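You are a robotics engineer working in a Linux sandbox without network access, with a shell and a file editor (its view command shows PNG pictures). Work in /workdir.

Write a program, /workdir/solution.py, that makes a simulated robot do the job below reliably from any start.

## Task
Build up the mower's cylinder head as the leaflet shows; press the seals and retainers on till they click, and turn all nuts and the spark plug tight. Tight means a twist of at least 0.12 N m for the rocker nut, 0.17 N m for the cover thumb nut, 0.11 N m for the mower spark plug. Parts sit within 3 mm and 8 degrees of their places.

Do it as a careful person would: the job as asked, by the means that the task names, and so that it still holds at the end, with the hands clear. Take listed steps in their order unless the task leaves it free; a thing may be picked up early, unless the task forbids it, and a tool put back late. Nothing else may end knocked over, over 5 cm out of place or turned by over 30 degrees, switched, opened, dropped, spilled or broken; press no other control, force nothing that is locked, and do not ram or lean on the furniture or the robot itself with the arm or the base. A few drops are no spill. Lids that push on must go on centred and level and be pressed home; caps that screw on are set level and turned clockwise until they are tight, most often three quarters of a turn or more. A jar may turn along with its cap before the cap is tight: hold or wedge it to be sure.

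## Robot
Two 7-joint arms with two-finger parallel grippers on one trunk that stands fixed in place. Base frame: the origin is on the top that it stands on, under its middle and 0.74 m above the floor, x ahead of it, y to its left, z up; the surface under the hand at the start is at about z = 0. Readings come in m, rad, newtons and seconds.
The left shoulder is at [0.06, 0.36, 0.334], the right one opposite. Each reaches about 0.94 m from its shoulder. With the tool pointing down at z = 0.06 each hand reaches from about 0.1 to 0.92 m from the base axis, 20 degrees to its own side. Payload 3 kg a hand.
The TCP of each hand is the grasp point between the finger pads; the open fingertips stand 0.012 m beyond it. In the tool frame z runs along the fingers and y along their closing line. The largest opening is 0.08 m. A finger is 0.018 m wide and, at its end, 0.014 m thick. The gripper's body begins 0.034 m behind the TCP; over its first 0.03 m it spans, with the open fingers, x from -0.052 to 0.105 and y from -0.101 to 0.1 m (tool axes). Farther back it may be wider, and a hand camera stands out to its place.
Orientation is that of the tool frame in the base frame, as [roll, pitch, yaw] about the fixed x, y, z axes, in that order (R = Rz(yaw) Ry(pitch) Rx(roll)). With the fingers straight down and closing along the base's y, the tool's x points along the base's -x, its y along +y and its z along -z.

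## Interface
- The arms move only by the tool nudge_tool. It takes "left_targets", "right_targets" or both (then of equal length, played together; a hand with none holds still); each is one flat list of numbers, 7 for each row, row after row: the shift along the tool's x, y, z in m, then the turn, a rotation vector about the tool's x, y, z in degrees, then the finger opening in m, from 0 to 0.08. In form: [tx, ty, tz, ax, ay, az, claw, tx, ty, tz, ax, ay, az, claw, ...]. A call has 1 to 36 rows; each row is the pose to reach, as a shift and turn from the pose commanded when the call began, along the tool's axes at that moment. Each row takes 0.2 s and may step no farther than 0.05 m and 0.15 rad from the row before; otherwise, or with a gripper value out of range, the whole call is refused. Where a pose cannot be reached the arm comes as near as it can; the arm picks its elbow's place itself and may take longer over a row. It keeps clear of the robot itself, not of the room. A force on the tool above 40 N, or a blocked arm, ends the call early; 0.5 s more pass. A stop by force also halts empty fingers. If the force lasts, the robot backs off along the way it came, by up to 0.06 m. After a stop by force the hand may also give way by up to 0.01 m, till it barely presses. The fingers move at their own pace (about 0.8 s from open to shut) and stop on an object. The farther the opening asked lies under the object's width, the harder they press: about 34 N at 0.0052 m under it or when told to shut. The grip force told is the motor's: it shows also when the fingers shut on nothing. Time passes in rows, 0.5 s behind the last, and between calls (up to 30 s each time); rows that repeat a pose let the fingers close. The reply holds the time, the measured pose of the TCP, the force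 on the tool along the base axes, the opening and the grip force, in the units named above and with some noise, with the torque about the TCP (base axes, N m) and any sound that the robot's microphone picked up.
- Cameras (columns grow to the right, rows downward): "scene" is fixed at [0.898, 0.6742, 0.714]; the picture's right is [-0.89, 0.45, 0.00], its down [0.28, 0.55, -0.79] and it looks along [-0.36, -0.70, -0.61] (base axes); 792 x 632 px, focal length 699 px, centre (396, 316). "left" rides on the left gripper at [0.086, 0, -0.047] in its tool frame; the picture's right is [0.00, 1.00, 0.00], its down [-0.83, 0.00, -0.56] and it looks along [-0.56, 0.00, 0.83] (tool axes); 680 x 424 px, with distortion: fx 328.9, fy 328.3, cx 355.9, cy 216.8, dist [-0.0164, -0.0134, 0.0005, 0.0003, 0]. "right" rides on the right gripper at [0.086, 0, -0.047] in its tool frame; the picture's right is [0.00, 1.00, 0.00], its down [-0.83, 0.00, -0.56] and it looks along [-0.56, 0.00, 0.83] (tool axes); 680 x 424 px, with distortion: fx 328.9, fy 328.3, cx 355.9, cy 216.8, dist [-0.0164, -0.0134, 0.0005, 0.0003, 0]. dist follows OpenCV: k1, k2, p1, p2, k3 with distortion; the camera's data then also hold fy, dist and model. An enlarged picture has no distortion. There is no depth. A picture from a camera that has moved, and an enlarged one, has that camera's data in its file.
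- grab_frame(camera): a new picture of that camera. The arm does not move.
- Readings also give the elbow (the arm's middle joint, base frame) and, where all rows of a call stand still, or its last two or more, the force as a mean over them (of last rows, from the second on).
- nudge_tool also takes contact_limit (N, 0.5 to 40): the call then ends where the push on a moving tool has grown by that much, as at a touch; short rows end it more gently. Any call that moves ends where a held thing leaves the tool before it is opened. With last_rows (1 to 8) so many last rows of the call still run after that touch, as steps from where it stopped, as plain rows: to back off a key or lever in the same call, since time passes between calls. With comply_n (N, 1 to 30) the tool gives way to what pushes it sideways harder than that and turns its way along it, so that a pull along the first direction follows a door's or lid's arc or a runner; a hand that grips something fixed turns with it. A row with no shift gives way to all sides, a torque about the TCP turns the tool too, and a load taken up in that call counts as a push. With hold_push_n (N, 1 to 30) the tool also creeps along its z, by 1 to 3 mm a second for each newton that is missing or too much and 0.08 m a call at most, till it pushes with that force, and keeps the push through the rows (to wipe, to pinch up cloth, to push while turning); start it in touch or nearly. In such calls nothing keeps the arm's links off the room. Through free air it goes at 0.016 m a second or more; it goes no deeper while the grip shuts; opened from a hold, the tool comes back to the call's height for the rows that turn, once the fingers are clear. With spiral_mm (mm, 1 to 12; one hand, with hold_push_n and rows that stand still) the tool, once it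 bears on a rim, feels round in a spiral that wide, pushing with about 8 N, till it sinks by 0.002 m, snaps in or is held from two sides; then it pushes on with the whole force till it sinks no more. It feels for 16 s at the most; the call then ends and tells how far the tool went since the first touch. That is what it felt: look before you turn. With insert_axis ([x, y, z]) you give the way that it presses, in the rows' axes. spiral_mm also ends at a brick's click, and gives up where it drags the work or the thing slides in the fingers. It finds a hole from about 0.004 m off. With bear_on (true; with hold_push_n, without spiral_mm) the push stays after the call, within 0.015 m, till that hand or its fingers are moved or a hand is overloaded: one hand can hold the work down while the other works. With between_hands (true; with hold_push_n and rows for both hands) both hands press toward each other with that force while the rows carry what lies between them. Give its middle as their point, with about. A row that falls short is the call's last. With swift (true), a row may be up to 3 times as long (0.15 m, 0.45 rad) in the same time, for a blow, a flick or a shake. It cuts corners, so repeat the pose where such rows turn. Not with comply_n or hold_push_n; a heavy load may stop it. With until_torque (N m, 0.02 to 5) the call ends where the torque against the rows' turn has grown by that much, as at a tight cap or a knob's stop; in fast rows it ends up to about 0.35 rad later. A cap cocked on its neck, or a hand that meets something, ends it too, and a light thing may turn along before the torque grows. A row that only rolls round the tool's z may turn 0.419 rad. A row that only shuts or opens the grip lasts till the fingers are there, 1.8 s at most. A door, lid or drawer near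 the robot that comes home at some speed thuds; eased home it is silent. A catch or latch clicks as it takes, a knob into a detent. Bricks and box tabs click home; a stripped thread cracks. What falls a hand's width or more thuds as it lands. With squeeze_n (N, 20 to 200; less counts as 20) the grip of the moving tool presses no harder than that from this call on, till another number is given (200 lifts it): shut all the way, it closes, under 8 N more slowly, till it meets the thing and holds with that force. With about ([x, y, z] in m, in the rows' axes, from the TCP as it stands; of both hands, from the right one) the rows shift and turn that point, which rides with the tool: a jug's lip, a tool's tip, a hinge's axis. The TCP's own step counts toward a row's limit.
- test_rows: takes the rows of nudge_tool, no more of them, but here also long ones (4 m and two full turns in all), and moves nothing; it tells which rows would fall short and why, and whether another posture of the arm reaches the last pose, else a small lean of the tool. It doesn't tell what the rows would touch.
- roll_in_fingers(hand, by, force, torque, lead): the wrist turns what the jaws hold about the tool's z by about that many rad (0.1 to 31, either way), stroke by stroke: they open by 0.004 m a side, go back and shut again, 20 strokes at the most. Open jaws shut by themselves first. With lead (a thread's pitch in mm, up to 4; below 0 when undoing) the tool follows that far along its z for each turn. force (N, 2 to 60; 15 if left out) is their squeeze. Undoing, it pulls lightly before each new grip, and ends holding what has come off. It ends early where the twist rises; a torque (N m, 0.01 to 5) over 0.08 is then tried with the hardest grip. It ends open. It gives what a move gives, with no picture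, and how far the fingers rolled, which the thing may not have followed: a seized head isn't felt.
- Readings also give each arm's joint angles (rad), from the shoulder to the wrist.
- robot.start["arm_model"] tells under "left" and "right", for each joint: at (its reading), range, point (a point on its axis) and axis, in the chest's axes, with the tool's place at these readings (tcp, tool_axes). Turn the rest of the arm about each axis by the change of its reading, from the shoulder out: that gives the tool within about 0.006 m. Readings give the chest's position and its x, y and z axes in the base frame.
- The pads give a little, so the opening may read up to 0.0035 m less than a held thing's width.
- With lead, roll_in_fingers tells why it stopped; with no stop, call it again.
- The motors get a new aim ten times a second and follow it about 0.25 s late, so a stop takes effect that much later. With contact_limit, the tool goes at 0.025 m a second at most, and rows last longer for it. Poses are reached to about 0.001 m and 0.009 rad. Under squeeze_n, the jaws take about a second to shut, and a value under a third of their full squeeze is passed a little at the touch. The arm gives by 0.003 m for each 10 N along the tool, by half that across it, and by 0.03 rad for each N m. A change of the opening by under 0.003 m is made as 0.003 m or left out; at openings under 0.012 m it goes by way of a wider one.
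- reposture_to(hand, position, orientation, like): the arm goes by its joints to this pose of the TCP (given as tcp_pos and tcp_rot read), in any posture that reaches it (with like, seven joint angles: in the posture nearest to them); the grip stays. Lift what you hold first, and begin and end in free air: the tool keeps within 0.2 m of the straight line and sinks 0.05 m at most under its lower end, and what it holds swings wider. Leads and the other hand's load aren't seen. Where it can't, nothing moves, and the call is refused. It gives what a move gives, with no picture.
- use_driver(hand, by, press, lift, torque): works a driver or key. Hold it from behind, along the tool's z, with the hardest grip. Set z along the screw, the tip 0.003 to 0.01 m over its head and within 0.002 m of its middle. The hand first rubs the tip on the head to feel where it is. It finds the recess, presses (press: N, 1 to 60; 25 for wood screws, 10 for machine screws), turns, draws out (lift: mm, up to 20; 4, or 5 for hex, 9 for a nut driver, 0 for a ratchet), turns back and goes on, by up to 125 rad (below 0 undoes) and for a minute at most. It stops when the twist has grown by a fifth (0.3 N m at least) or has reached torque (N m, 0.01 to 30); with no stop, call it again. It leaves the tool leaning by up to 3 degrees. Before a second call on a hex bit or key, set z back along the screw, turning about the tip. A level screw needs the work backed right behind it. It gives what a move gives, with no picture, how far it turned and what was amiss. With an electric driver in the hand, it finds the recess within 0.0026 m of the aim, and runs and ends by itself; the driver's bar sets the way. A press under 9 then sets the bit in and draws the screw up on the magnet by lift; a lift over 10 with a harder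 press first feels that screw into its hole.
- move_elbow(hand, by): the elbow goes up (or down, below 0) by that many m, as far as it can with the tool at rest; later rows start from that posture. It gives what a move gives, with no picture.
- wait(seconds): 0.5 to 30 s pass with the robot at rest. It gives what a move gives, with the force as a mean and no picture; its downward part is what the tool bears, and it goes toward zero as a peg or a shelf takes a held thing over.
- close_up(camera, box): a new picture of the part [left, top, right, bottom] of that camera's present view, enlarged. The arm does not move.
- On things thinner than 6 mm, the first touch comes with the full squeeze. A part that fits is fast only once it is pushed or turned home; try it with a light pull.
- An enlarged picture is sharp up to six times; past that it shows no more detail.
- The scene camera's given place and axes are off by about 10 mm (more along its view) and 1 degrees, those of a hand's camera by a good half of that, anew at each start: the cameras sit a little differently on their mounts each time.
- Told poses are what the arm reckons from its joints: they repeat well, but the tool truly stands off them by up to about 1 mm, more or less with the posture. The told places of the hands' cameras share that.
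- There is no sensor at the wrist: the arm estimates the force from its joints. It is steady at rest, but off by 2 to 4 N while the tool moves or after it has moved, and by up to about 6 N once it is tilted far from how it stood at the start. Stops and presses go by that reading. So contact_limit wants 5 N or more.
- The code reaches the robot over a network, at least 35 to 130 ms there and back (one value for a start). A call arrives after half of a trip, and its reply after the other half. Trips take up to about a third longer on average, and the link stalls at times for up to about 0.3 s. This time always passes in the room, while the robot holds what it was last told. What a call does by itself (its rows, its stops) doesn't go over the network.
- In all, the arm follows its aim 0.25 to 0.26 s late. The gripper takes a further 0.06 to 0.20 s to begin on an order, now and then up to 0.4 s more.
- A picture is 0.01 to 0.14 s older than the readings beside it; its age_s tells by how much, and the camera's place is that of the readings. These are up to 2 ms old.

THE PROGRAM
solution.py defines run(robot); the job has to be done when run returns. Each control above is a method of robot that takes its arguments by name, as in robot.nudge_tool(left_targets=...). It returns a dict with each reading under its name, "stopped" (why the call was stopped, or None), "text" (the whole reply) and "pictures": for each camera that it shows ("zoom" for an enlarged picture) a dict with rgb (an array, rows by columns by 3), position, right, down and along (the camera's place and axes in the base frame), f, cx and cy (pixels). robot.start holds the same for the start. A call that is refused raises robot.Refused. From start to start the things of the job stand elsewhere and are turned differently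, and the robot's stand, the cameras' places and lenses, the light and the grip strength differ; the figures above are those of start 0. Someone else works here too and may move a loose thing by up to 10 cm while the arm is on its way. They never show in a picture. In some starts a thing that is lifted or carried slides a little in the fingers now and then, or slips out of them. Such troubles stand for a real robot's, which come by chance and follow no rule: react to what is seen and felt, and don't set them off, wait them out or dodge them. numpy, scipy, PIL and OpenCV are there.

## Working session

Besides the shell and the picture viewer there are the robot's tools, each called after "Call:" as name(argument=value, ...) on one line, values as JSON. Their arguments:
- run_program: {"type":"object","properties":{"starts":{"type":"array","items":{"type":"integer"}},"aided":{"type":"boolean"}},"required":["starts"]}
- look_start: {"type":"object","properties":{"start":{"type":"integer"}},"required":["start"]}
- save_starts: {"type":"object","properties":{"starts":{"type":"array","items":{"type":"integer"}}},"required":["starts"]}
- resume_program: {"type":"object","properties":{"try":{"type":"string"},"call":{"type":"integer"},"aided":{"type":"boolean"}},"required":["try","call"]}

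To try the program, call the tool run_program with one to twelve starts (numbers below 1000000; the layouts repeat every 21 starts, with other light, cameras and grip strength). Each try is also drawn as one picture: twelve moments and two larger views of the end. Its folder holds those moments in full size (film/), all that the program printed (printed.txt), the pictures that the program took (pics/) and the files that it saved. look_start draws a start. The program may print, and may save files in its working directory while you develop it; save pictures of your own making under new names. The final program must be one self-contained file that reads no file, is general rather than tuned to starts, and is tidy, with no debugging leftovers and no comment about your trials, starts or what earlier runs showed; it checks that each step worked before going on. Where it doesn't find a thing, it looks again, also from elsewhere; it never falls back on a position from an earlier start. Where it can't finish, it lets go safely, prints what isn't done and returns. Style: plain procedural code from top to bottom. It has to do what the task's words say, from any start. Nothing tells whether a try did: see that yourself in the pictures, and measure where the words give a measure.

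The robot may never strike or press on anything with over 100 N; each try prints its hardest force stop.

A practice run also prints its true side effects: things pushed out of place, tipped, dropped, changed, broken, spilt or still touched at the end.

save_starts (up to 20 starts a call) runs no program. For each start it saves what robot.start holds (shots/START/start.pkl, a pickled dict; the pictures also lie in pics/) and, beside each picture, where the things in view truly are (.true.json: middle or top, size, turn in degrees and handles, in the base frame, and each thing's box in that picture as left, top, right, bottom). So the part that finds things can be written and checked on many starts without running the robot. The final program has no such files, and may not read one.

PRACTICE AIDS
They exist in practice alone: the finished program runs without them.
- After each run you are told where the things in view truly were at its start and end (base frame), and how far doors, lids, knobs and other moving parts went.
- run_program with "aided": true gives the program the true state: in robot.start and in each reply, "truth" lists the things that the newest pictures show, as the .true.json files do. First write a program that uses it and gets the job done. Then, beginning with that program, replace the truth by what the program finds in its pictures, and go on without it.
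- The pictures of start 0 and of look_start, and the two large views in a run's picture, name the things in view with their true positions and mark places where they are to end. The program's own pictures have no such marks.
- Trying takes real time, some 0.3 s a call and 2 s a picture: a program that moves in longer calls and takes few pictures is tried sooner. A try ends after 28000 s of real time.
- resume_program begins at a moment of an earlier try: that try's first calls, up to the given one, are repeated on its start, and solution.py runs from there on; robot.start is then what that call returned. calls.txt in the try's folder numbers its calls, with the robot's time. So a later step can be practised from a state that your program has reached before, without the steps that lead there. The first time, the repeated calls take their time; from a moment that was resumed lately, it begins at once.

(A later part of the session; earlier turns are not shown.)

```bash
cd /workdir; cat src/f_fit.py
```

```text
# ---------------------------------------------------------------- fitting parts

# In the leaflet's order: the part, the hand, its place on the head, and the tool's yaw there.
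STEPS = (
    [(kind, 'left', -30, 26 * s, 0) for kind in ('seal', 'spring', 'retainer') for s in BOTH]
    + [('plate', 'left', 12, 0, 0)]
    + [(kind, 'left', u, 26 * s, 0) for kind, u in (('pushrod', 24), ('rocker', 0), ('rocker nut', 0)) for s in BOTH]
    + [('gasket', 'right', 0, 0, 90), ('cover', 'right', 0, 0, 90), ('thumb nut', 'right', 0, -80, 90),
       ('thumb nut', 'left', 0, 80, -90), ('plug', 'left', 94, 0, 0)])

PRESSED = {'seal': 9, 'retainer': 12}  # the opening at which the fingertips bear on them

# Height of the TCP over the deck, the tool's tilt, the turn of one stroke, the turns that run the
# part down and draw it tight, and the twist wanted in N m.
THREADS = {
    'rocker nut': dict(height=72.5, tilt=0, sweep=270, turns=8.2, twist=0.12),
    'thumb nut': dict(height=46, tilt=0, sweep=70, turns=7.4, twist=0.17),
    'plug': dict(height=18, tilt=PLUG_TILT, sweep=84, turns=6.3, twist=0.11),
}


def seat_for(axis, kind, height):
    """The load's pose on its place at a height, turned so that the tool has the yaw meant for it."""
    grip_yaw = yaw_of(inv(state['load']['held']))
    if kind in ('gasket', 'cover'):
        grip_yaw = 90 if grip_yaw > 0 else -90
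    return axis @ pose(z=height, yaw=0 if kind in ('plate', 'rocker') else -grip_yaw)


def set_on(hand, kind, axis):
    """Carries the load to its place and lowers it as far as the hand gets it."""
    part = PARTS[kind]
    for _ in range(3):
        hover = seat_for(axis, kind, part['entry'] + 3)
        travel(hand, raised(hover, 10) @ inv(state['load']['held']), height=carrying_height(kind))
        state['offered'] = True
        look_in_hand()
        settle(hand, hover @ inv(state['load']['held']), 0.5)
        check_grip(hand, kind)
        note('hover', place_of(inv(hover) @ tcp(hand) @ state['load']['held']), place_of(state['load']['held']))  #dev
        if kind == 'gasket' or lower(seat_for(axis, kind, part['rest'])) or state['clicked']:
            return
        move(hand, raised(hover, 10) @ inv(state['load']['held']), step=10)
    raise Trouble('the %s does not go down onto its place' % kind)


def press(hand, kind, axis, height):
    """Pushes a seal or a retainer from a height down its stem with the fingertips until it clicks."""
    top = max(piece['top'] for piece in SHAPES[kind]) + TIP
    over = axis @ tool(z=height + top + 8)
    for _ in range(2):
        if state['clicked']:
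            return
        move(hand, over)
        jaws(hand, PRESSED[kind])
        settle(hand, over)
        feel(hand, axis @ tool(z=PARTS[kind]['seat'] + top - 2))
        for _ in range(30):
            stopped = play_rows(hand, [[0, 0, 1.6, 0, 0, 0, PRESSED[kind]]] * 2)['stopped']
            left = (inv(axis) @ tcp(hand))[2, 3] - top - PARTS[kind]['seat']
            firm = stopped or state[hand + '_ft_force'][2] > 34
            if state['clicked'] or firm or left < -5:
                break
        note('pressed', state['clicked'], left, state[hand + '_ft_force'])  #dev
        move(hand, raised(over, 12), step=10)
    if not state['clicked'] and not (firm and abs(left) < 2):
        raise Trouble('the %s did not click' % kind)


def turned_about(axis, frame, angle):
    """A pose turned clockwise about an upright axis."""
    return axis @ pose(yaw=-angle) @ inv(axis) @ frame


def start_thread(hand, kind, axis):
    """Turns a nut or the plug in the hand until a light pull shows that its thread has taken."""
    for _ in range(3):
        start = tcp(hand)
        follow(hand, [turned_about(axis, start, angle) for angle in range(7, 36, 7)])
        turned = tcp(hand)
        follow(hand, [raised(turned, 4)] * 3)
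        rise = tcp(hand)[2, 3] - turned[2, 3]
        note('pull', rise, state[hand + '_ft_force'])  #dev
        check_grip(hand, kind)
        if rise < 2.2:
            play_rows(hand, [[*(-4 * tcp(hand)[2, :3]), 0, 0, 0, 0]])
            return
        settle(hand, raised(start, 5))
        if not lower(seat_for(axis, kind, PARTS[kind]['rest'])):
            break
    raise Trouble('the thread of the %s does not take' % kind)


def stroke_start(hand, kind, axis, sweep):
    """Where a stroke begins. The long ones on the rocker nuts use most of the wrist's range."""
    middle = axis @ tool(z=THREADS[kind]['height'], tilt=THREADS[kind]['tilt'])
    return turned_about(axis, middle, wrist_roll(hand, middle) * (kind == 'rocker nut') - sweep / 2)


def turning_rows(tilt, sweep, step, opening):
    """Rows that turn a tilted tool clockwise about the vertical."""
    down = np.array([-np.sin(np.radians(tilt)), 0, np.cos(np.radians(tilt))])
    return [[0, 0, 0, *(down * angle), opening] for angle in np.linspace(0, sweep, int(np.ceil(sweep / step)) + 1)]


def run_down(hand, kind, axis):
    """Grips, turns, lets go and turns back, until the part is down and the full grip slips on it."""
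    tilt, sweep, turns = (THREADS[kind][key] for key in ('tilt', 'sweep', 'turns'))
    step, opening = 8.4 if tilt else 24, PARTS[kind]['width'] + 8
    stroke = turning_rows(tilt, sweep, step, 0) + turning_rows(tilt, sweep, step, opening)[::-1]
    left, stops = int(np.ceil(turns * 360 / sweep)), 0
    while left > 0 and stops < 6:
        if state['opening'][hand] == 0:
            jaws(hand, opening)
        settle(hand, stroke_start(hand, kind, axis, sweep), 1.2)
        count = min(36 // len(stroke), left) if left > 8 else 1
        if play_rows(hand, stroke * count)['stopped']:
            stops += 1
            jaws(hand, opening)
        else:
            left -= count
        note('stroke', left, state['robot'].spin(kind, axis))  #dev


def resists(hand, kind, axis):
    """Whether a slow stroke on a nut meets the twist that is wanted."""
    thread = THREADS[kind]
    settle(hand, stroke_start(hand, kind, axis, 60), 1.2)
    jaws(hand, 0)
    check_grip(hand, kind)
    stopped = play_rows(hand, turning_rows(0, 60, 10, 0)[1:], until_torque=thread['twist'])['stopped']
    jaws(hand, PARTS[kind]['width'] + 8)
    note('resists', bool(stopped), state['robot'].spin(kind, axis))  #dev
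    return bool(stopped)


def flats_resist(hand, axis):
    """Turns the plug by its hexagon. Once it is tight, its corners pry the jaws apart."""
    start = axis @ tool(z=-8, yaw=30, tilt=40)
    jaws(hand, 36)
    settle(hand, raised(start, max(0, tcp(hand)[2, 3] - start[2, 3])), 1.2)
    feel(hand, start, 8)
    settle(hand, start, 1.2)
    play_rows(hand, [[0] * 7] * 2, squeeze_n=26)
    widths = [width(hand)]
    while len(widths) < 11 and widths[-1] < min(widths) + 1.3:
        play(hand, [turned_about(axis, start, 7 * len(widths))])
        widths.append(width(hand))
    play_rows(hand, [[0, 0, 0, 0, 0, 0, 36]], squeeze_n=200)
    note('flats', widths, state['robot'].spin('plug', axis))  #dev
    if not 19 < min(widths) < 24:
        raise Trouble('the hexagon of the plug is not between the fingers')
    return widths[-1] >= min(widths) + 1.3


def screw(hand, kind, axis):
    start_thread(hand, kind, axis)
    release(8)
    run_down(hand, kind, axis)
    if not any(flats_resist(hand, axis) if kind == 'plug' else resists(hand, kind, axis) for _ in range(8)):
        raise Trouble('the %s does not come tight' % kind)


def painted(shot, kind, frame):
    """How much of a part's upper rim has its colour in a picture. Steel and black parts always pass."""
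    if kind not in LOOKS or LOOKS[kind][0] == 'neutral':
        return 1.0
    face = SHAPES[kind][0]
    pixels = project(shot, apply(frame, at_height(face['points'] - 2 * face['normals'], face['top'])))
    return cv2.remap(coloured(shot, LOOKS[kind][0]), pixels[None].astype(np.float32), None, cv2.INTER_LINEAR).mean()


def in_place(frame, seat):
    error = inv(seat) @ frame
    return norm(error[:2, 3]) < 2.5 and abs(error[2, 3]) < 3.6 and angle_between(frame, seat) < 5


def locate(hand, kind, seat):
    """Looks for a part on or over its seat, from other sides too if need be. Gives its pose or None."""
    part, others = PARTS[kind], fixtures(hand)
    lifts = np.arange(0, part['entry'] - part['seat'] + 5, 7)
    spread = (0.7, 0.7, 3, 2, 2, 8 if kind == 'plug' else 3 * (kind in TURNED))
    target = place_of(seat) * [1, 1, 0] + [0, 0, DECK + 30]
    best, least = None, 0.5
    for turn in (0, 55, -55):
        if turn or norm(place_of(tcp(hand)) - target) > 150:
            travel(hand, aim(hand, target, 270 if kind in ('gasket', 'cover') else 220, turn, 15), 40, 250)
        else:
            move(hand, raised(tcp(hand), 55))
        shot = picture(hand, np.vstack([around(kind, seat, 12), around(kind, raised(seat, lifts[-1]), 0)]))
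        for lift in lifts:
            frame, match = max((fit([shot], kind, raised(seat, lift) @ pose(yaw=yaw), spread, 4, others=others)
                                for yaw in ((0, 15, 30, 45) if kind == 'plug' else (0,))), key=lambda entry: entry[1])
            colour = painted(shot, kind, frame)
            if lift == 0 or match > 0.5: seen('seated', shot, kind, frame, match, others, seat, [*turn_of(inv(seat) @ frame), colour])  #dev
            if match > 0.5 and colour > 0.15 and in_place(frame, seat):
                return frame
            if match > least and colour > 0.15:
                best, least = frame, match
    return best


def free_hand(hand):
    """Puts down what a hand still holds, or else opens it, and lifts it clear."""
    if state['load'] and state['load']['hand'] == hand:
        if gripping(hand, state['load']['kind']):
            try:
                put_down(hand)
            except Trouble as trouble:
                print('Could not put it down properly:', trouble)
                feel(hand, raised(tcp(hand), -tcp(hand)[2, 3]))
        state['load'] = None
    if tcp(hand)[2, 3] < 230 or state['opening'][hand] == 0:
        jaws(hand, min(80, width(hand) + 10))
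        move(hand, raised(tcp(hand), max(0, 230 - tcp(hand)[2, 3])))


def bring(hand, kind, axis, found):
    """Gets a part onto its place and makes it fast. found is its pose if it is on the head already."""
    if found is not None and kind in PRESSED:
        travel(hand, axis @ tool(z=90), height=carrying_height(kind))
        press(hand, kind, axis, (inv(axis) @ found)[2, 3] + 2)
        return
    if found is not None and kind in THREADS:
        goal = axis @ tool(z=max((inv(axis) @ found)[2, 3] + PARTS[kind]['grip'], THREADS[kind]['height']),
                           tilt=THREADS[kind]['tilt'])
        travel(hand, raised(goal, 40), PARTS[kind]['width'] + 8, carrying_height(kind))
        close_on(hand, kind, goal)
        state['load'] = dict(kind=kind, hand=hand, origin=dict(kind=kind),
                             held=inv(goal) @ raised(axis, (inv(axis) @ found)[2, 3]))
        lower(seat_for(axis, kind, PARTS[kind]['rest']))
    elif found is not None:
        thing = dict(kind=kind, pose=found)
        plan = plan_grip(hand, thing)
        if not plan:
            raise Trouble('the %s sits askew and cannot be taken again' % kind)
        take(hand, thing, *plan)
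        set_on(hand, kind, axis)
    else:
        fetch(hand, kind)
        set_on(hand, kind, axis)
    if kind in THREADS:
        screw(hand, kind, axis)
        return
    release(13 if kind in ('gasket', 'cover') else 8.5)
    if kind in PRESSED:
        press(hand, kind, axis, PARTS[kind]['rest'])


def fit_part(kind, hand, u, v, yaw):
    """One step of the leaflet, tried again as long as there is hope."""
    axis = state['head'][hand] @ pose(u, v, 0, yaw)
    seat = state['head'][hand] @ pose(u, v, PARTS[kind]['seat'])
    state.update(clicked=False, offered=False)
    found, fast = None, False
    for _ in range(8):
        try:
            bring(hand, kind, axis, found)
            fast = True
        except Trouble as trouble:
            print('%s: %s' % (kind, trouble))
            note('TROUBLE', trouble, state['robot'].truth(kind, True))  #dev
            act('grab_frame', camera='scene')  #dev
            note('  truth', state['robot'].truth(kind, True))  #dev
            fast = state['clicked'] or kind not in PRESSED and kind not in THREADS
            for either in HANDS:
                free_hand(either)
        if state['offered']:
            use(hand)
            found = locate(hand, kind, seat)
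            state['offered'] = found is not None
            if found is not None and fast and in_place(found, seat):
                note('DONE', kind, state['robot'].truth(kind))  #dev
                state['fitted'].append((kind, inv(state['head'][hand]) @ seat))
                return
            note('DOUBT', kind, found is not None, state['robot'].truth(kind))  #dev
    raise Trouble('the %s could not be fitted' % kind)


def run(robot):
    begin(robot)
    try:
        state['wanted'] = {step[0] for step in STEPS}
        survey()
        for index, step in enumerate(STEPS):
            state['wanted'] = {later[0] for later in STEPS[index:]}
            note('STEP', *step)  #dev
            fit_part(*step)
    except Trouble as trouble:
        print('Stopped: %s.' % trouble)
    for hand in HANDS:
        try:
            free_hand(hand)
            park(hand)
        except Trouble as trouble:
            print('The %s hand is not parked: %s.' % (hand, trouble))
    missing = [step[0] for step in STEPS[len(state['fitted']):]]
    print('Not done: %s.' % ', '.join(missing) if missing else 'The cylinder head is built up.')
```

```bash
cd /workdir; cat src/c_vision.py src/d_survey.py
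```

```text
# ---------------------------------------------------------------- pictures and outlines

def camera_pose(shot):
    frame = np.eye(4)
    frame[:3, :3] = Rotation.from_matrix(np.array([shot['right'], shot['down'], shot['along']]).T).as_matrix()
    frame[:3, 3] = np.multiply(shot['position'], 1000)
    return frame


def eye_of(shot):
    return shot['tool'] @ state['mount'][shot['hand']]


def project(shot, points, eye=None):
    seen = apply(inv(eye_of(shot) if eye is None else eye), points)
    x, y = seen[..., 0] / np.maximum(seen[..., 2], 1), seen[..., 1] / np.maximum(seen[..., 2], 1)
    k1, k2, p1, p2, k3 = shot.get('dist', np.zeros(5))
    r = np.minimum(x * x + y * y, 2)
    gain = 1 + r * (k1 + r * (k2 + r * k3))
    x, y = x * gain + 2 * p1 * x * y + p2 * (r + 2 * x * x), y * gain + p1 * (r + 2 * y * y) + 2 * p2 * x * y
    return np.stack([shot['f'] * x + shot['cx'], shot.get('fy', shot['f']) * y + shot['cy']], -1) - 0.5


def picture(hand, points=None):
    """A picture from a hand's camera, enlarged so that the points fill it if there are any."""
    if points is None:
        shot = act('grab_frame', camera=hand)['pictures'][hand]
    else:
        lens = dict(state['lens'][hand], hand=hand, tool=tcp(hand))
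        size = np.array(lens['rgb'].shape[1::-1], float)
        seen = np.clip(project(lens, points), 0, size)
        half = size / 2 * np.clip(((seen.max(0) - seen.min(0)) / size).max(), 1 / 6, 1)
        middle = np.clip((seen.max(0) + seen.min(0)) / 2, half, size - half)
        corners = np.clip([middle - half, middle + half], 0, size)
        shot = act('close_up', camera=hand, box=corners.ravel().tolist())['pictures']['zoom']
    shot = dict(shot, hand=hand, wide=points is None, opening=width(hand),
                tool=camera_pose(shot) @ inv(state['told mount'][hand]))
    shot['call'] = state['robot'].n  #dev
    shot['smooth'] = cv2.GaussianBlur(shot['rgb'].astype(np.float32), (0, 0), 1.0)
    return shot


def around(kind, frame, margin):
    """The corners of a box round a thing."""
    pieces = solids(SHAPES[kind])
    points = np.vstack([piece['points'] for piece in pieces])
    low = [*points.min(0), min(piece['bottom'] for piece in pieces)]
    high = [*points.max(0), max(piece['top'] for piece in pieces)]
    ends = zip(np.subtract(low, margin), np.add(high, margin))
    return apply(frame, np.stack(np.meshgrid(*ends), -1).reshape(-1, 3))


def outline(shot, kind, frame, others=()):
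    """The edges of a thing that a picture should show: points, directions and weights in its frame."""
    eye = place_of(eye_of(shot))
    local = apply(inv(frame), eye)
    found = []
    for piece in SHAPES[kind]:
        points, normals, edges = piece['points'], piece['normals'], piece['edges']
        facing = ((local[:2] - points) * normals).sum(1)
        near = facing > 0
        along = at_height(normals[:, ::-1] * [-1, 1], 0)
        length = norm(np.roll(points, 1, 0) - np.roll(points, -1, 0), axis=1) / 2
        above = local[2] > piece['top']
        if edges == 'hole':
            rim = np.where(near[:, None], at_height(points, piece['top']),
                           at_height(piece['far_points'], piece['far_top']))
            found.append((rim, along, 2 * length * above, at_height(points, piece['top'])))
            continue
        top, bottom = piece['top'] - piece['bevel'], piece['bottom']
        if edges in ('outline', 'top'):
            shown = (near != above) | (above and edges == 'top' and not piece['bevel'])
            found.append((at_height(points, top), along, length * shown, at_height(points, piece['top'])))
        if edges == 'outline':
            rim = at_height(points, bottom)
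            found.append((rim, along, length * (near != (local[2] < bottom)), rim))
        if edges in ('outline', 'sides') and top - bottom > 4:
            count = int((top - bottom) // 2)
            for i in np.flatnonzero(near != np.roll(near, 1)):
                graze = points[i if abs(facing[i]) < abs(facing[i - 1]) else i - 1]
                wall = at_height(np.tile(graze, (count, 1)), np.linspace(bottom + 1, top - 1, count))
                slant = norm(local[:2] - graze) / norm(local - wall[0])
                found.append((wall, np.tile([0, 0, 1], (count, 1)), np.full(count, 2 * slant), wall))
    points, along, weights, tests = (np.concatenate(column) for column in zip(*found))
    keep = weights > 0
    points, along, weights, tests = points[keep], along[keep], weights[keep], apply(frame, tests[keep])
    pixels = project(shot, apply(frame, points))
    keep = (pixels > 4).all(1) & (pixels < np.array(shot['rgb'].shape[1::-1]) - 5).all(1)
    blockers = [(SHAPES[kind], frame), (fingers(shot['opening']), shot['tool'])]
    for shape, where in blockers + [(SHAPES[thing['kind']], thing['pose']) for thing in others]:
        keep[keep] = ~hidden(tests[keep], eye, shape, where)
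    return points[keep], along[keep], weights[keep]


def drawn(shot, frame, points, along):
    """Where outline points lie in a picture, and the normals of the outline there."""
    pixels = project(shot, apply(frame, points))
    tangent = project(shot, apply(frame, points + 0.1 * along)) - pixels
    return pixels, tangent[:, ::-1] * [1, -1] / (norm(tangent, axis=1, keepdims=True) + 1e-9)


def edge_field(shot):
    """For each pixel the doubled direction of its edge, as a complex number no longer than one."""
    if 'field' not in shot:
        slope = sum(cv2.Sobel(shot['smooth'], cv2.CV_32F, *axis) * unit for axis, unit in (((1, 0), 1), ((0, 1), 1j))) / 8
        power = (np.abs(slope) ** 2).sum(2)
        shot['grain'] = float(np.sqrt(np.median(power)))
        shot['field'] = ((slope ** 2).sum(2) / (power + np.sqrt(power) * 5 + (2 * shot['grain'] + 0.7) ** 2)).astype(np.complex64)
    return shot['field']


def slide(shot, pixels, normals, weights, span):
    """The shift in the picture at which an outline lies best on edges, and how well."""
    span = int(span)
    field = np.pad(edge_field(shot), span)
    score = np.zeros((2 * span + 1,) * 2, np.float32)
    wanted = (normals[:, 0] - 1j * normals[:, 1]) ** 2 * weights / (weights.sum() + 1e-9)
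    for (u, v), direction in zip(pixels.round().astype(int), wanted.astype(np.complex64)):
        score += (field[v:v + 2 * span + 1, u:u + 2 * span + 1] * direction).real
    score = cv2.GaussianBlur(score, (0, 0), 0.8)
    v, u = np.unravel_index(score.argmax(), score.shape)
    return np.array([u - span, v - span]), score[v, u]


def nearest_edges(shot, pixels, normals, reach):
    """The distance along each normal to the edge that suits best, and how far that can be trusted."""
    edge_field(shot)
    steps = np.arange(-reach - 2, reach + 2.01, 0.5)
    profile = 0
    for aside in (-1.5, 0, 1.5):
        spots = ((pixels + aside * normals[:, ::-1] * [-1, 1])[:, None] + steps[:, None] * normals[:, None])
        profile = profile + cv2.remap(shot['smooth'], spots.astype(np.float32), None, cv2.INTER_LINEAR,
                                      borderMode=cv2.BORDER_REPLICATE) / 3
    slope, steps = norm(profile[:, 4:] - profile[:, :-4], axis=2) / 2, steps[2:-2]
    peak = np.pad((slope[:, 1:-1] >= slope[:, :-2]) & (slope[:, 1:-1] > slope[:, 2:]), ((0, 0), (1, 1)))
    best = np.clip((slope * peak * np.exp(-0.5 * (steps / reach) ** 2)).argmax(1), 1, len(steps) - 2)
    rows = np.arange(len(best))
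    before, top, after = (slope[rows, best + k] for k in (-1, 0, 1))
    offsets = steps[best] + 0.25 * np.clip((before - after) / np.minimum(before - 2 * top + after, -1e-6), -1, 1)
    return offsets, np.clip(top / (shot['grain'] + 0.5) - 1, 0, 1) * peak[rows, best]


def pixel_scale(shot, frame):
    """Pixels for each mm at a pose."""
    return shot['f'] / max(apply(inv(eye_of(shot)), place_of(frame))[2], 30)


def fit(shots, kind, guess, spread, search=0, pivot=None, others=(), mount_spread=(0,) * 6):
    """Lays a thing's outline on the edges in the pictures. Gives its pose and the share that is matched.

    spread is the doubt about the guess along and about the axes of pivot, search the distance
    within which the outline is first looked for. With mount_spread the camera is fitted as well.
    """
    hand = shots[0]['hand']
    pivot = guess if pivot is None else pivot
    body, mount = inv(pivot) @ guess, state['mount'][hand]
    spread = np.array([*spread, *mount_spread], float)
    free = np.flatnonzero(spread)
    change = np.zeros(12)
    frame, match = guess, 0.0
    for round_number, reach in enumerate((8, 6, 4, 3, 2.5, 2.5)):
        slopes, misses, trusts, matched, total = [], [], [], 0, 0
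        for shot in shots:
            points, along, weights = outline(shot, kind, frame, others)
            if len(points) < 6:
                continue
            pixels, normals = drawn(shot, frame, points, along)
            shift = np.zeros(2)
            if search and round_number == 0:
                shift = slide(shot, pixels, normals, weights, min(search * pixel_scale(shot, frame), 110) + 2)[0]
            offsets, trust = nearest_edges(shot, pixels + shift, normals, reach)
            columns = []
            for index in free:
                probe = change + 0.01 * (np.arange(12) == index)
                moved = project(shot, apply(pivot @ small(probe) @ body, points), shot['tool'] @ mount @ small(probe[6:]))
                columns.append(((moved - pixels) * normals).sum(1) / 0.01 * spread[index])
            slopes.append(np.stack(columns, 1))
            misses.append(offsets + normals @ shift)
            trusts.append(trust * weights * 30 / weights.sum())
            aligned = (edge_field(shot)[tuple(pixels.round().astype(int)[:, ::-1].T)]
                       * (normals[:, 0] - 1j * normals[:, 1]) ** 2).real > 0.08
            matched += (weights * aligned * (trust > 0) * (np.abs(offsets) < 2)).sum()
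            total += weights.sum()
        if not slopes:
            return guess, 0.0
        slopes, misses, trusts = np.vstack(slopes), np.concatenate(misses), np.concatenate(trusts)
        step = np.zeros(len(free))
        widest = max(reach / 2, np.abs(misses).mean())
        for softness in np.geomspace(widest, max(0.7, reach / 6), 8):
            weighted = slopes.T * trusts / (1 + ((misses - slopes @ step) / softness) ** 2)
            step = np.linalg.solve(weighted @ slopes + np.eye(len(free)), weighted @ misses - change[free] / spread[free])
        change[free] += step * spread[free]
        frame, match = pivot @ small(change) @ body, matched / total
        state['mount'][hand] = mount @ small(change[6:])
    return frame, match


def best_yaw(shot, kind, frame, turns, search):
    """The pose among some turns about the vertical whose outline lies best on edges."""
    scores = []
    for turn in turns:
        turned = pose(*place_of(frame), turn) @ pose(*-place_of(frame)) @ frame
        points, along, weights = outline(shot, kind, turned)
        score = slide(shot, *drawn(shot, turned, points, along), weights, search * pixel_scale(shot, frame) + 2)[1]
        scores.append((score, turn, turned))
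    return max(scores, key=lambda entry: entry[:2])[2]


# ---------------------------------------------------------------- finding things

# How things look from above: colour, the height of their foot over the table, the turns to try.
LOOKS = {
    'head': ('grey', DECK, range(-40, 41, 5)),
    'cover': ('neutral', 0, range(-90, 90, 10)),
    'gasket': ('warm', 16, range(-90, 90, 10)),
    'rack': ('warm', 0, range(-90, 90, 10)),
    'plate': ('warm', 0, range(-90, 90, 15)),
    'rocker': ('red', 0, range(-180, 180, 15)),
    'spring': ('blue', 0, [0]),
    'retainer': ('warm', 0, [0]),
    'thumb nut': ('neutral', 0, [0]),
    'rocker nut': ('neutral', 0, [0]),
    'seal': ('green', 0, [0]),
}
ROUND = ('spring', 'retainer', 'thumb nut', 'rocker nut', 'seal')
SOCKETS = [('pushrod', -49.5, 8), ('pushrod', -8.7, 8), ('plug', 44.3, 26)]  # along the rack, and foot height


def begin(robot):
    state.clear()
    state.update(robot.start, robot=robot, things=[], fitted=[], fixed=[], head={}, sockets=list(SOCKETS),
                 load=None, clicked=False, table_tint={})
    state['lens'] = {hand: robot.start['pictures'][hand] for hand in HANDS}
    state['opening'] = {hand: min(80, width(hand)) for hand in HANDS}
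    state['told mount'] = {hand: inv(tcp(hand)) @ camera_pose(state['lens'][hand]) for hand in HANDS}
    state['mount'] = dict(state['told mount'])


def aim(hand, target, distance, yaw, tilt):
    """The tool pose from which the camera looks at a point."""
    turned = tool(yaw=yaw, tilt=tilt)
    return pose(*(target - apply(turned @ state['mount'][hand], [0, 0, distance]))) @ turned


def look_down(hand, x, y, height, tilt=28):
    """Brings the camera over a spot, or as near to it as the arm reaches."""
    turned = tool(tilt=tilt)
    goal = pose(*([x, y, height] - place_of(turned @ state['mount'][hand]))) @ turned
    outward = (place_of(goal) - shoulder(hand))[:2]
    for _ in range(40):
        if stretch(hand, goal) > 660 or not reachable(hand, goal):
            goal = pose(*((-10 if stretch(hand, goal) > 500 else 10) * outward / norm(outward))) @ goal
    travel(hand, goal, 80, height=min(230, goal[2, 3]))
    raise_elbow(hand)


def table_height(hand):
    return state['head'][hand][2, 3] - DECK if hand in state['head'] else 0.0


def tints(shot):
    """Red against green, green against blue and brightness of each pixel, less those of the table."""
    red, green, blue = np.moveaxis(np.log(shot['smooth'] + 4), 2, 0)
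    tint = np.dstack([red - green, green - blue, (red + green + blue) / 3])
    if shot['wide']:
        pixels = project(shot, np.mgrid[330:680:6, -480:480:6, 0:1].reshape(3, -1).T).round().astype(int)
        pixels = pixels[(pixels >= 0).all(1) & (pixels < tint.shape[1::-1]).all(1)]
        if len(pixels) > 300:
            state['table_tint'][shot['hand']] = np.median(tint[pixels[:, 1], pixels[:, 0]], 0)
    return tint - state['table_tint'][shot['hand']].astype(np.float32)


def coloured(shot, colour):
    """How surely each pixel is of a colour, from 0 to 1."""
    if colour in shot:
        return shot[colour]
    tint = shot['tint'] = shot['tint'] if 'tint' in shot else tints(shot)
    hue, spread, least, most = {'blue': (-127, 30, 0.4, 9), 'green': (160, 30, 0.25, 9), 'red': (0, 25, 0.3, 9),
                                'warm': (78, 30, 0.15, 9)}.get(colour, (-135, 35, 0.09, 0.4))
    strength = np.hypot(tint[..., 0], tint[..., 1])
    sure = np.abs(wrap(np.degrees(np.arctan2(tint[..., 1], tint[..., 0])) - hue)) < spread
    if colour == 'grey':
        sure &= tint[..., 2] > -0.2
    shot[colour] = (sure * (strength < most) * np.clip(2 * strength / least - 1.5, 0, 1)).astype(np.float32)
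    return shot[colour]


def stencil(kind, turn, cell):
    """A filter that answers to a thing's upper face in its colour with another colour round it."""
    points = apply(pose(yaw=turn), at_height(SHAPES[kind][0]['points'], 0))[:, :2] / cell
    half = int(np.abs(points).max() + 9 / cell) + 2
    face = np.zeros((2 * half + 1,) * 2, np.uint8)
    cv2.fillConvexPoly(face, ((points[:, ::-1] + half) * 16).round().astype(np.int32), 1, shift=4)
    away = cv2.distanceTransform(1 - face, cv2.DIST_L2, 3) * cell
    band = (away > 2.5) & (away < 8)
    return (face / face.sum() - band / band.sum()).astype(np.float32)


def candidates(shot, kind, reach):
    """Poses under the camera at which a picture has a patch like the thing, the best first."""
    colour, foot, turns = LOOKS[kind]
    foot += table_height(shot['hand'])
    face = SHAPES[kind][0]
    size = np.abs(face['points']).max()
    cell = 1.0 if size < 20 else 2.0 if size < 50 else 3.0
    steps = np.arange(-reach - size, reach + size, cell)
    xs, ys = place_of(eye_of(shot))[:2, None] + steps
    height = foot + (face['top'] if face['top'] - face['bottom'] < 20 else 0.7 * face['top'])
    spots = np.stack(np.meshgrid(xs, ys, [height], indexing='ij'), -1)[:, :, 0]
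    patch = cv2.remap(coloured(shot, colour), project(shot, spots).astype(np.float32), None, cv2.INTER_LINEAR)
    answers = np.array([cv2.filter2D(patch, -1, stencil(kind, turn, cell)) for turn in turns])
    score, found = answers.max(0), []
    while score.max() > 0.3 and len(found) < 12:
        i, j = np.unravel_index(score.argmax(), score.shape)
        if np.hypot(steps[i], steps[j]) < reach:
            found.append(pose(xs[i], ys[j], foot, turns[answers[:, i, j].argmax()]))
        cv2.circle(score, (int(j), int(i)), int(1.2 * size / cell), 0, -1)
    return found


def silhouette(shot, pieces, frame):
    mask = np.zeros(shot['rgb'].shape[:2], np.uint8)
    for piece in pieces:
        rims = np.vstack([at_height(piece['points'], piece[z]) for z in ('top', 'bottom')])
        pixels = np.clip(project(shot, apply(frame, rims)), -2000, 2000)
        cv2.fillConvexPoly(mask, cv2.convexHull((pixels * 16).astype(np.int32)), 1, shift=4)
    return mask


def centre_on_colour(shot, kind, frame, search):
    """Shifts a thing to where its colour fills its outline best and stays out of the band round it."""
    scale = pixel_scale(shot, frame)
    body = silhouette(shot, SHAPES[kind][:1], frame)
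    away = cv2.distanceTransform(1 - silhouette(shot, solids(SHAPES[kind]), frame), cv2.DIST_L2, 3) / scale
    band = (away > 1) & (away < 7)
    if not body.any() or not band.any():
        return frame, 0.0
    u, v, wide, high = cv2.boundingRect(band.astype(np.uint8) | body)
    kernel = (body / body.sum() - band / band.sum()).astype(np.float32)[v:v + high, u:u + wide]
    span = int(search * scale)
    patch = np.pad(coloured(shot, LOOKS[kind][0]), span)[v:v + high + 2 * span, u:u + wide + 2 * span]
    _, likeness, _, best = cv2.minMaxLoc(cv2.matchTemplate(patch, kernel, cv2.TM_CCORR))
    pixels = project(shot, apply(frame, [0, 0, SHAPES[kind][0]['top']]) + np.eye(3) * [1, 1, 0])
    shift = np.linalg.solve((pixels[:2] - pixels[2]).T, np.subtract(best, span))
    return pose(*shift) @ frame, likeness


def in_view(shot, frame, things, itself=None):
    """Whether a picture has a free view of a small thing at a pose."""
    points = apply(frame, at_height(box(-9, 9, -9, 9), 14))
    pixels, eye = project(shot, points), place_of(eye_of(shot))
    blockers = [(fingers(shot['opening']), shot['tool'])] + [(SHAPES[t['kind']], t['pose']) for t in things if t is not itself]
    return ((pixels > 12).all() and (pixels < np.array(shot['rgb'].shape[1::-1]) - 12).all()
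            and not any(hidden(points, eye, shape, where).sum() > 1 for shape, where in blockers))


def fixtures(hand):
    """The head with what is fitted to it, and the other things that stay where they are."""
    head = state['head'][hand]
    return ([dict(kind='head', pose=head)] + state['fixed']
            + [dict(kind=kind, pose=head @ seat) for kind, seat in state['fitted']])


def obstacles(hand, *apart):
    return [thing for thing in fixtures(hand) + state['things'] if not any(thing is other for other in apart)]


def distance(one, other):
    return norm(place_of(one['pose'])[:2] - place_of(other['pose'])[:2])


def room(frame, things):
    """How far the middle of a thing's foot is from other things."""
    return clearance(place_of(frame)[None] + [0, 0, 2], things)


def recognise(shot, kind, guess, others):
    """The thing that a picture from above shows near a guess, with a measure of how sure that is."""
    turns = range(-12, 13, 4) if len(LOOKS[kind][2]) > 1 else [0]
    frame, likeness = max((centre_on_colour(shot, kind, guess @ pose(yaw=turn), 18) for turn in turns),
                          key=lambda entry: entry[1])
    frame, match = fit([shot], kind, frame, (1.5, 1.5, 0, 0, 0, 3 * (len(turns) > 1)), others=others)
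    if kind == 'rack':
        plug = pose(0, *SOCKETS[-1][1:])
        frame = max((frame, frame @ pose(yaw=180)), key=lambda rack: np.sum(
            shot['tint'][..., 2] * silhouette(shot, SHAPES['plug'], rack @ plug)))
    return dict(kind=kind, pose=frame, sure=likeness * match)


def belongings(thing):
    """What goes with a thing: the rack's load and the gasket's board."""
    if thing['kind'] == 'rack':
        return [dict(kind=socket[0], pose=thing['pose'] @ pose(0, *socket[1:]), socket=socket)
                for socket in state['sockets']]
    if thing['kind'] == 'gasket':
        return [dict(kind='board', pose=raised(thing['pose'], -LOOKS['gasket'][1]))]
    return []


def scan(shots):
    """Renews the list of loose things wherever the pictures look down on the table."""
    fixed = fixtures(shots[0]['hand'])
    pool = []
    for thing in (thing for thing in state['things'] if thing['kind'] in LOOKS):
        views = [shot for shot in shots if in_view(shot, thing['pose'], fixed + state['things'], thing)]
        faces = [coloured(shot, LOOKS[thing['kind']][0])[silhouette(shot, SHAPES[thing['kind']][:1], thing['pose']) > 0]
                 for shot in views]
        if not views or max(face.mean() for face in faces) > 0.3:
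            pool.append(dict(thing, sure=min(thing['sure'], 0.5)))
    things = []
    for kinds in (('cover', 'gasket', 'rack'), ('plate', 'rocker'), ROUND):
        known = fixed + things
        rivals = [thing for thing in pool if thing['kind'] in kinds]
        for shot in shots:
            for kind in (kind for kind in kinds if kind in state['wanted'] or kind == 'rack'):
                for guess in candidates(shot, kind, 0.62 * eye_of(shot)[2, 3]):
                    if guess[0, 3] < 720 and in_view(shot, guess, known) and room(guess, known) > 0:
                        rivals.append(recognise(shot, kind, guess, known))
        for thing in sorted(rivals, key=lambda rival: -rival['sure']):
            if thing['sure'] > 0.33 and room(thing['pose'], fixed + things) > 5:
                things += [thing] + belongings(thing)
    state['things'] = things
    note('scan', ' '.join('%s(%.0f,%.0f)' % (t['kind'], *t['pose'][:2, 3]) for t in things))  #dev


def find_head():
    """Looks down from high up until the head is seen. Gives its pose and that picture."""
    for x, y in ((430, 0), (480, 150), (480, -100)):
        look_down('left', x, y, 500, 32)
        shot = picture('left')
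        fits = [fit([shot], 'head', guess, (8, 8, 0, 0, 0, 4), 8) for guess in candidates(shot, 'head', 260)[:2]]
        head, match = max(fits, key=lambda entry: entry[1], default=(None, 0))
        note('head', match)  #dev
        if match > 0.5:
            return head, shot
    raise Trouble('the cylinder head is not to be seen')


def calibrate(hand, head):
    """Views the head from all round, to learn where it is for this arm and how the camera sits."""
    marks = apply(head, np.vstack([at_height(HEXAGON, 0) * 1.25, [(110, 0, -25)], at_height(box(-30, 0, -30, 30), 50)]))
    shots = []
    for reach, yaw, tilt in ((260, 0, 34), (185, 0, 0), (190, 45, 10), (185, -50, 3), (230, -100, 20), (185, -150, 5)):
        travel(hand, aim(hand, place_of(head) + [10, 0, 0], reach, yaw * SIDE[hand], tilt), 80, height=200)
        act('wait', seconds=0.5)
        shots.append(picture(hand, marks))
    for search in (15, 3):
        head, match = fit(shots, 'head', head, (10, 10, 5, 0, 0, 3), search, mount_spread=(5, 5, 5, 0.7, 0.7, 0.7))
    note('calibrated', hand, head[:3, 3], yaw_of(head), match)  #dev
    if match < 0.6:
        state['mount'][hand] = state['told mount'][hand]
        return False
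    state['head'][hand] = head
    return True


def find_leaflet(shot):
    """The leaflet stands behind the head, leaning back."""
    foot = state['head']['left'] @ pose(-120, 0, -DECK)
    foot[1, 3] = 0
    frame = best_yaw(shot, 'leaflet', foot @ pose(pitch=63), range(-16, 17, 2), 90)
    frame = fit([shot], 'leaflet', frame, (40, 40, 0, 0, 0, 0), 90, pivot=foot)[0]
    frame, match = fit([shot], 'leaflet', frame, (5, 5, 0, 0, 2, 2), pivot=pose(*place_of(frame), yaw_of(frame)))
    note('leaflet', frame[:3, 3], yaw_of(frame), match)  #dev
    return dict(kind='leaflet', pose=frame)


def overview(hand, shift=0):
    """Pictures of one arm's half of the table."""
    use(hand)
    shots = []
    for x, y in ((380, 290), (540, 230)):
        look_down(hand, x + abs(shift) / 2, state['head'][hand][1, 3] + (y + shift) * SIDE[hand], 440)
        shots.append(picture(hand))
    return shots


def survey():
    """Measures the head with both arms and lists the things on the table."""
    use('left')
    head, first = find_head()
    shots = []
    for hand in ('right', 'left'):
        use(hand)
        if not any(calibrate(hand, head) for _ in range(2)):
            raise Trouble('the head could not be measured with the %s camera' % hand)
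        shots += overview(hand)
    state['fixed'].append(find_leaflet(first))
    scan(shots)
```

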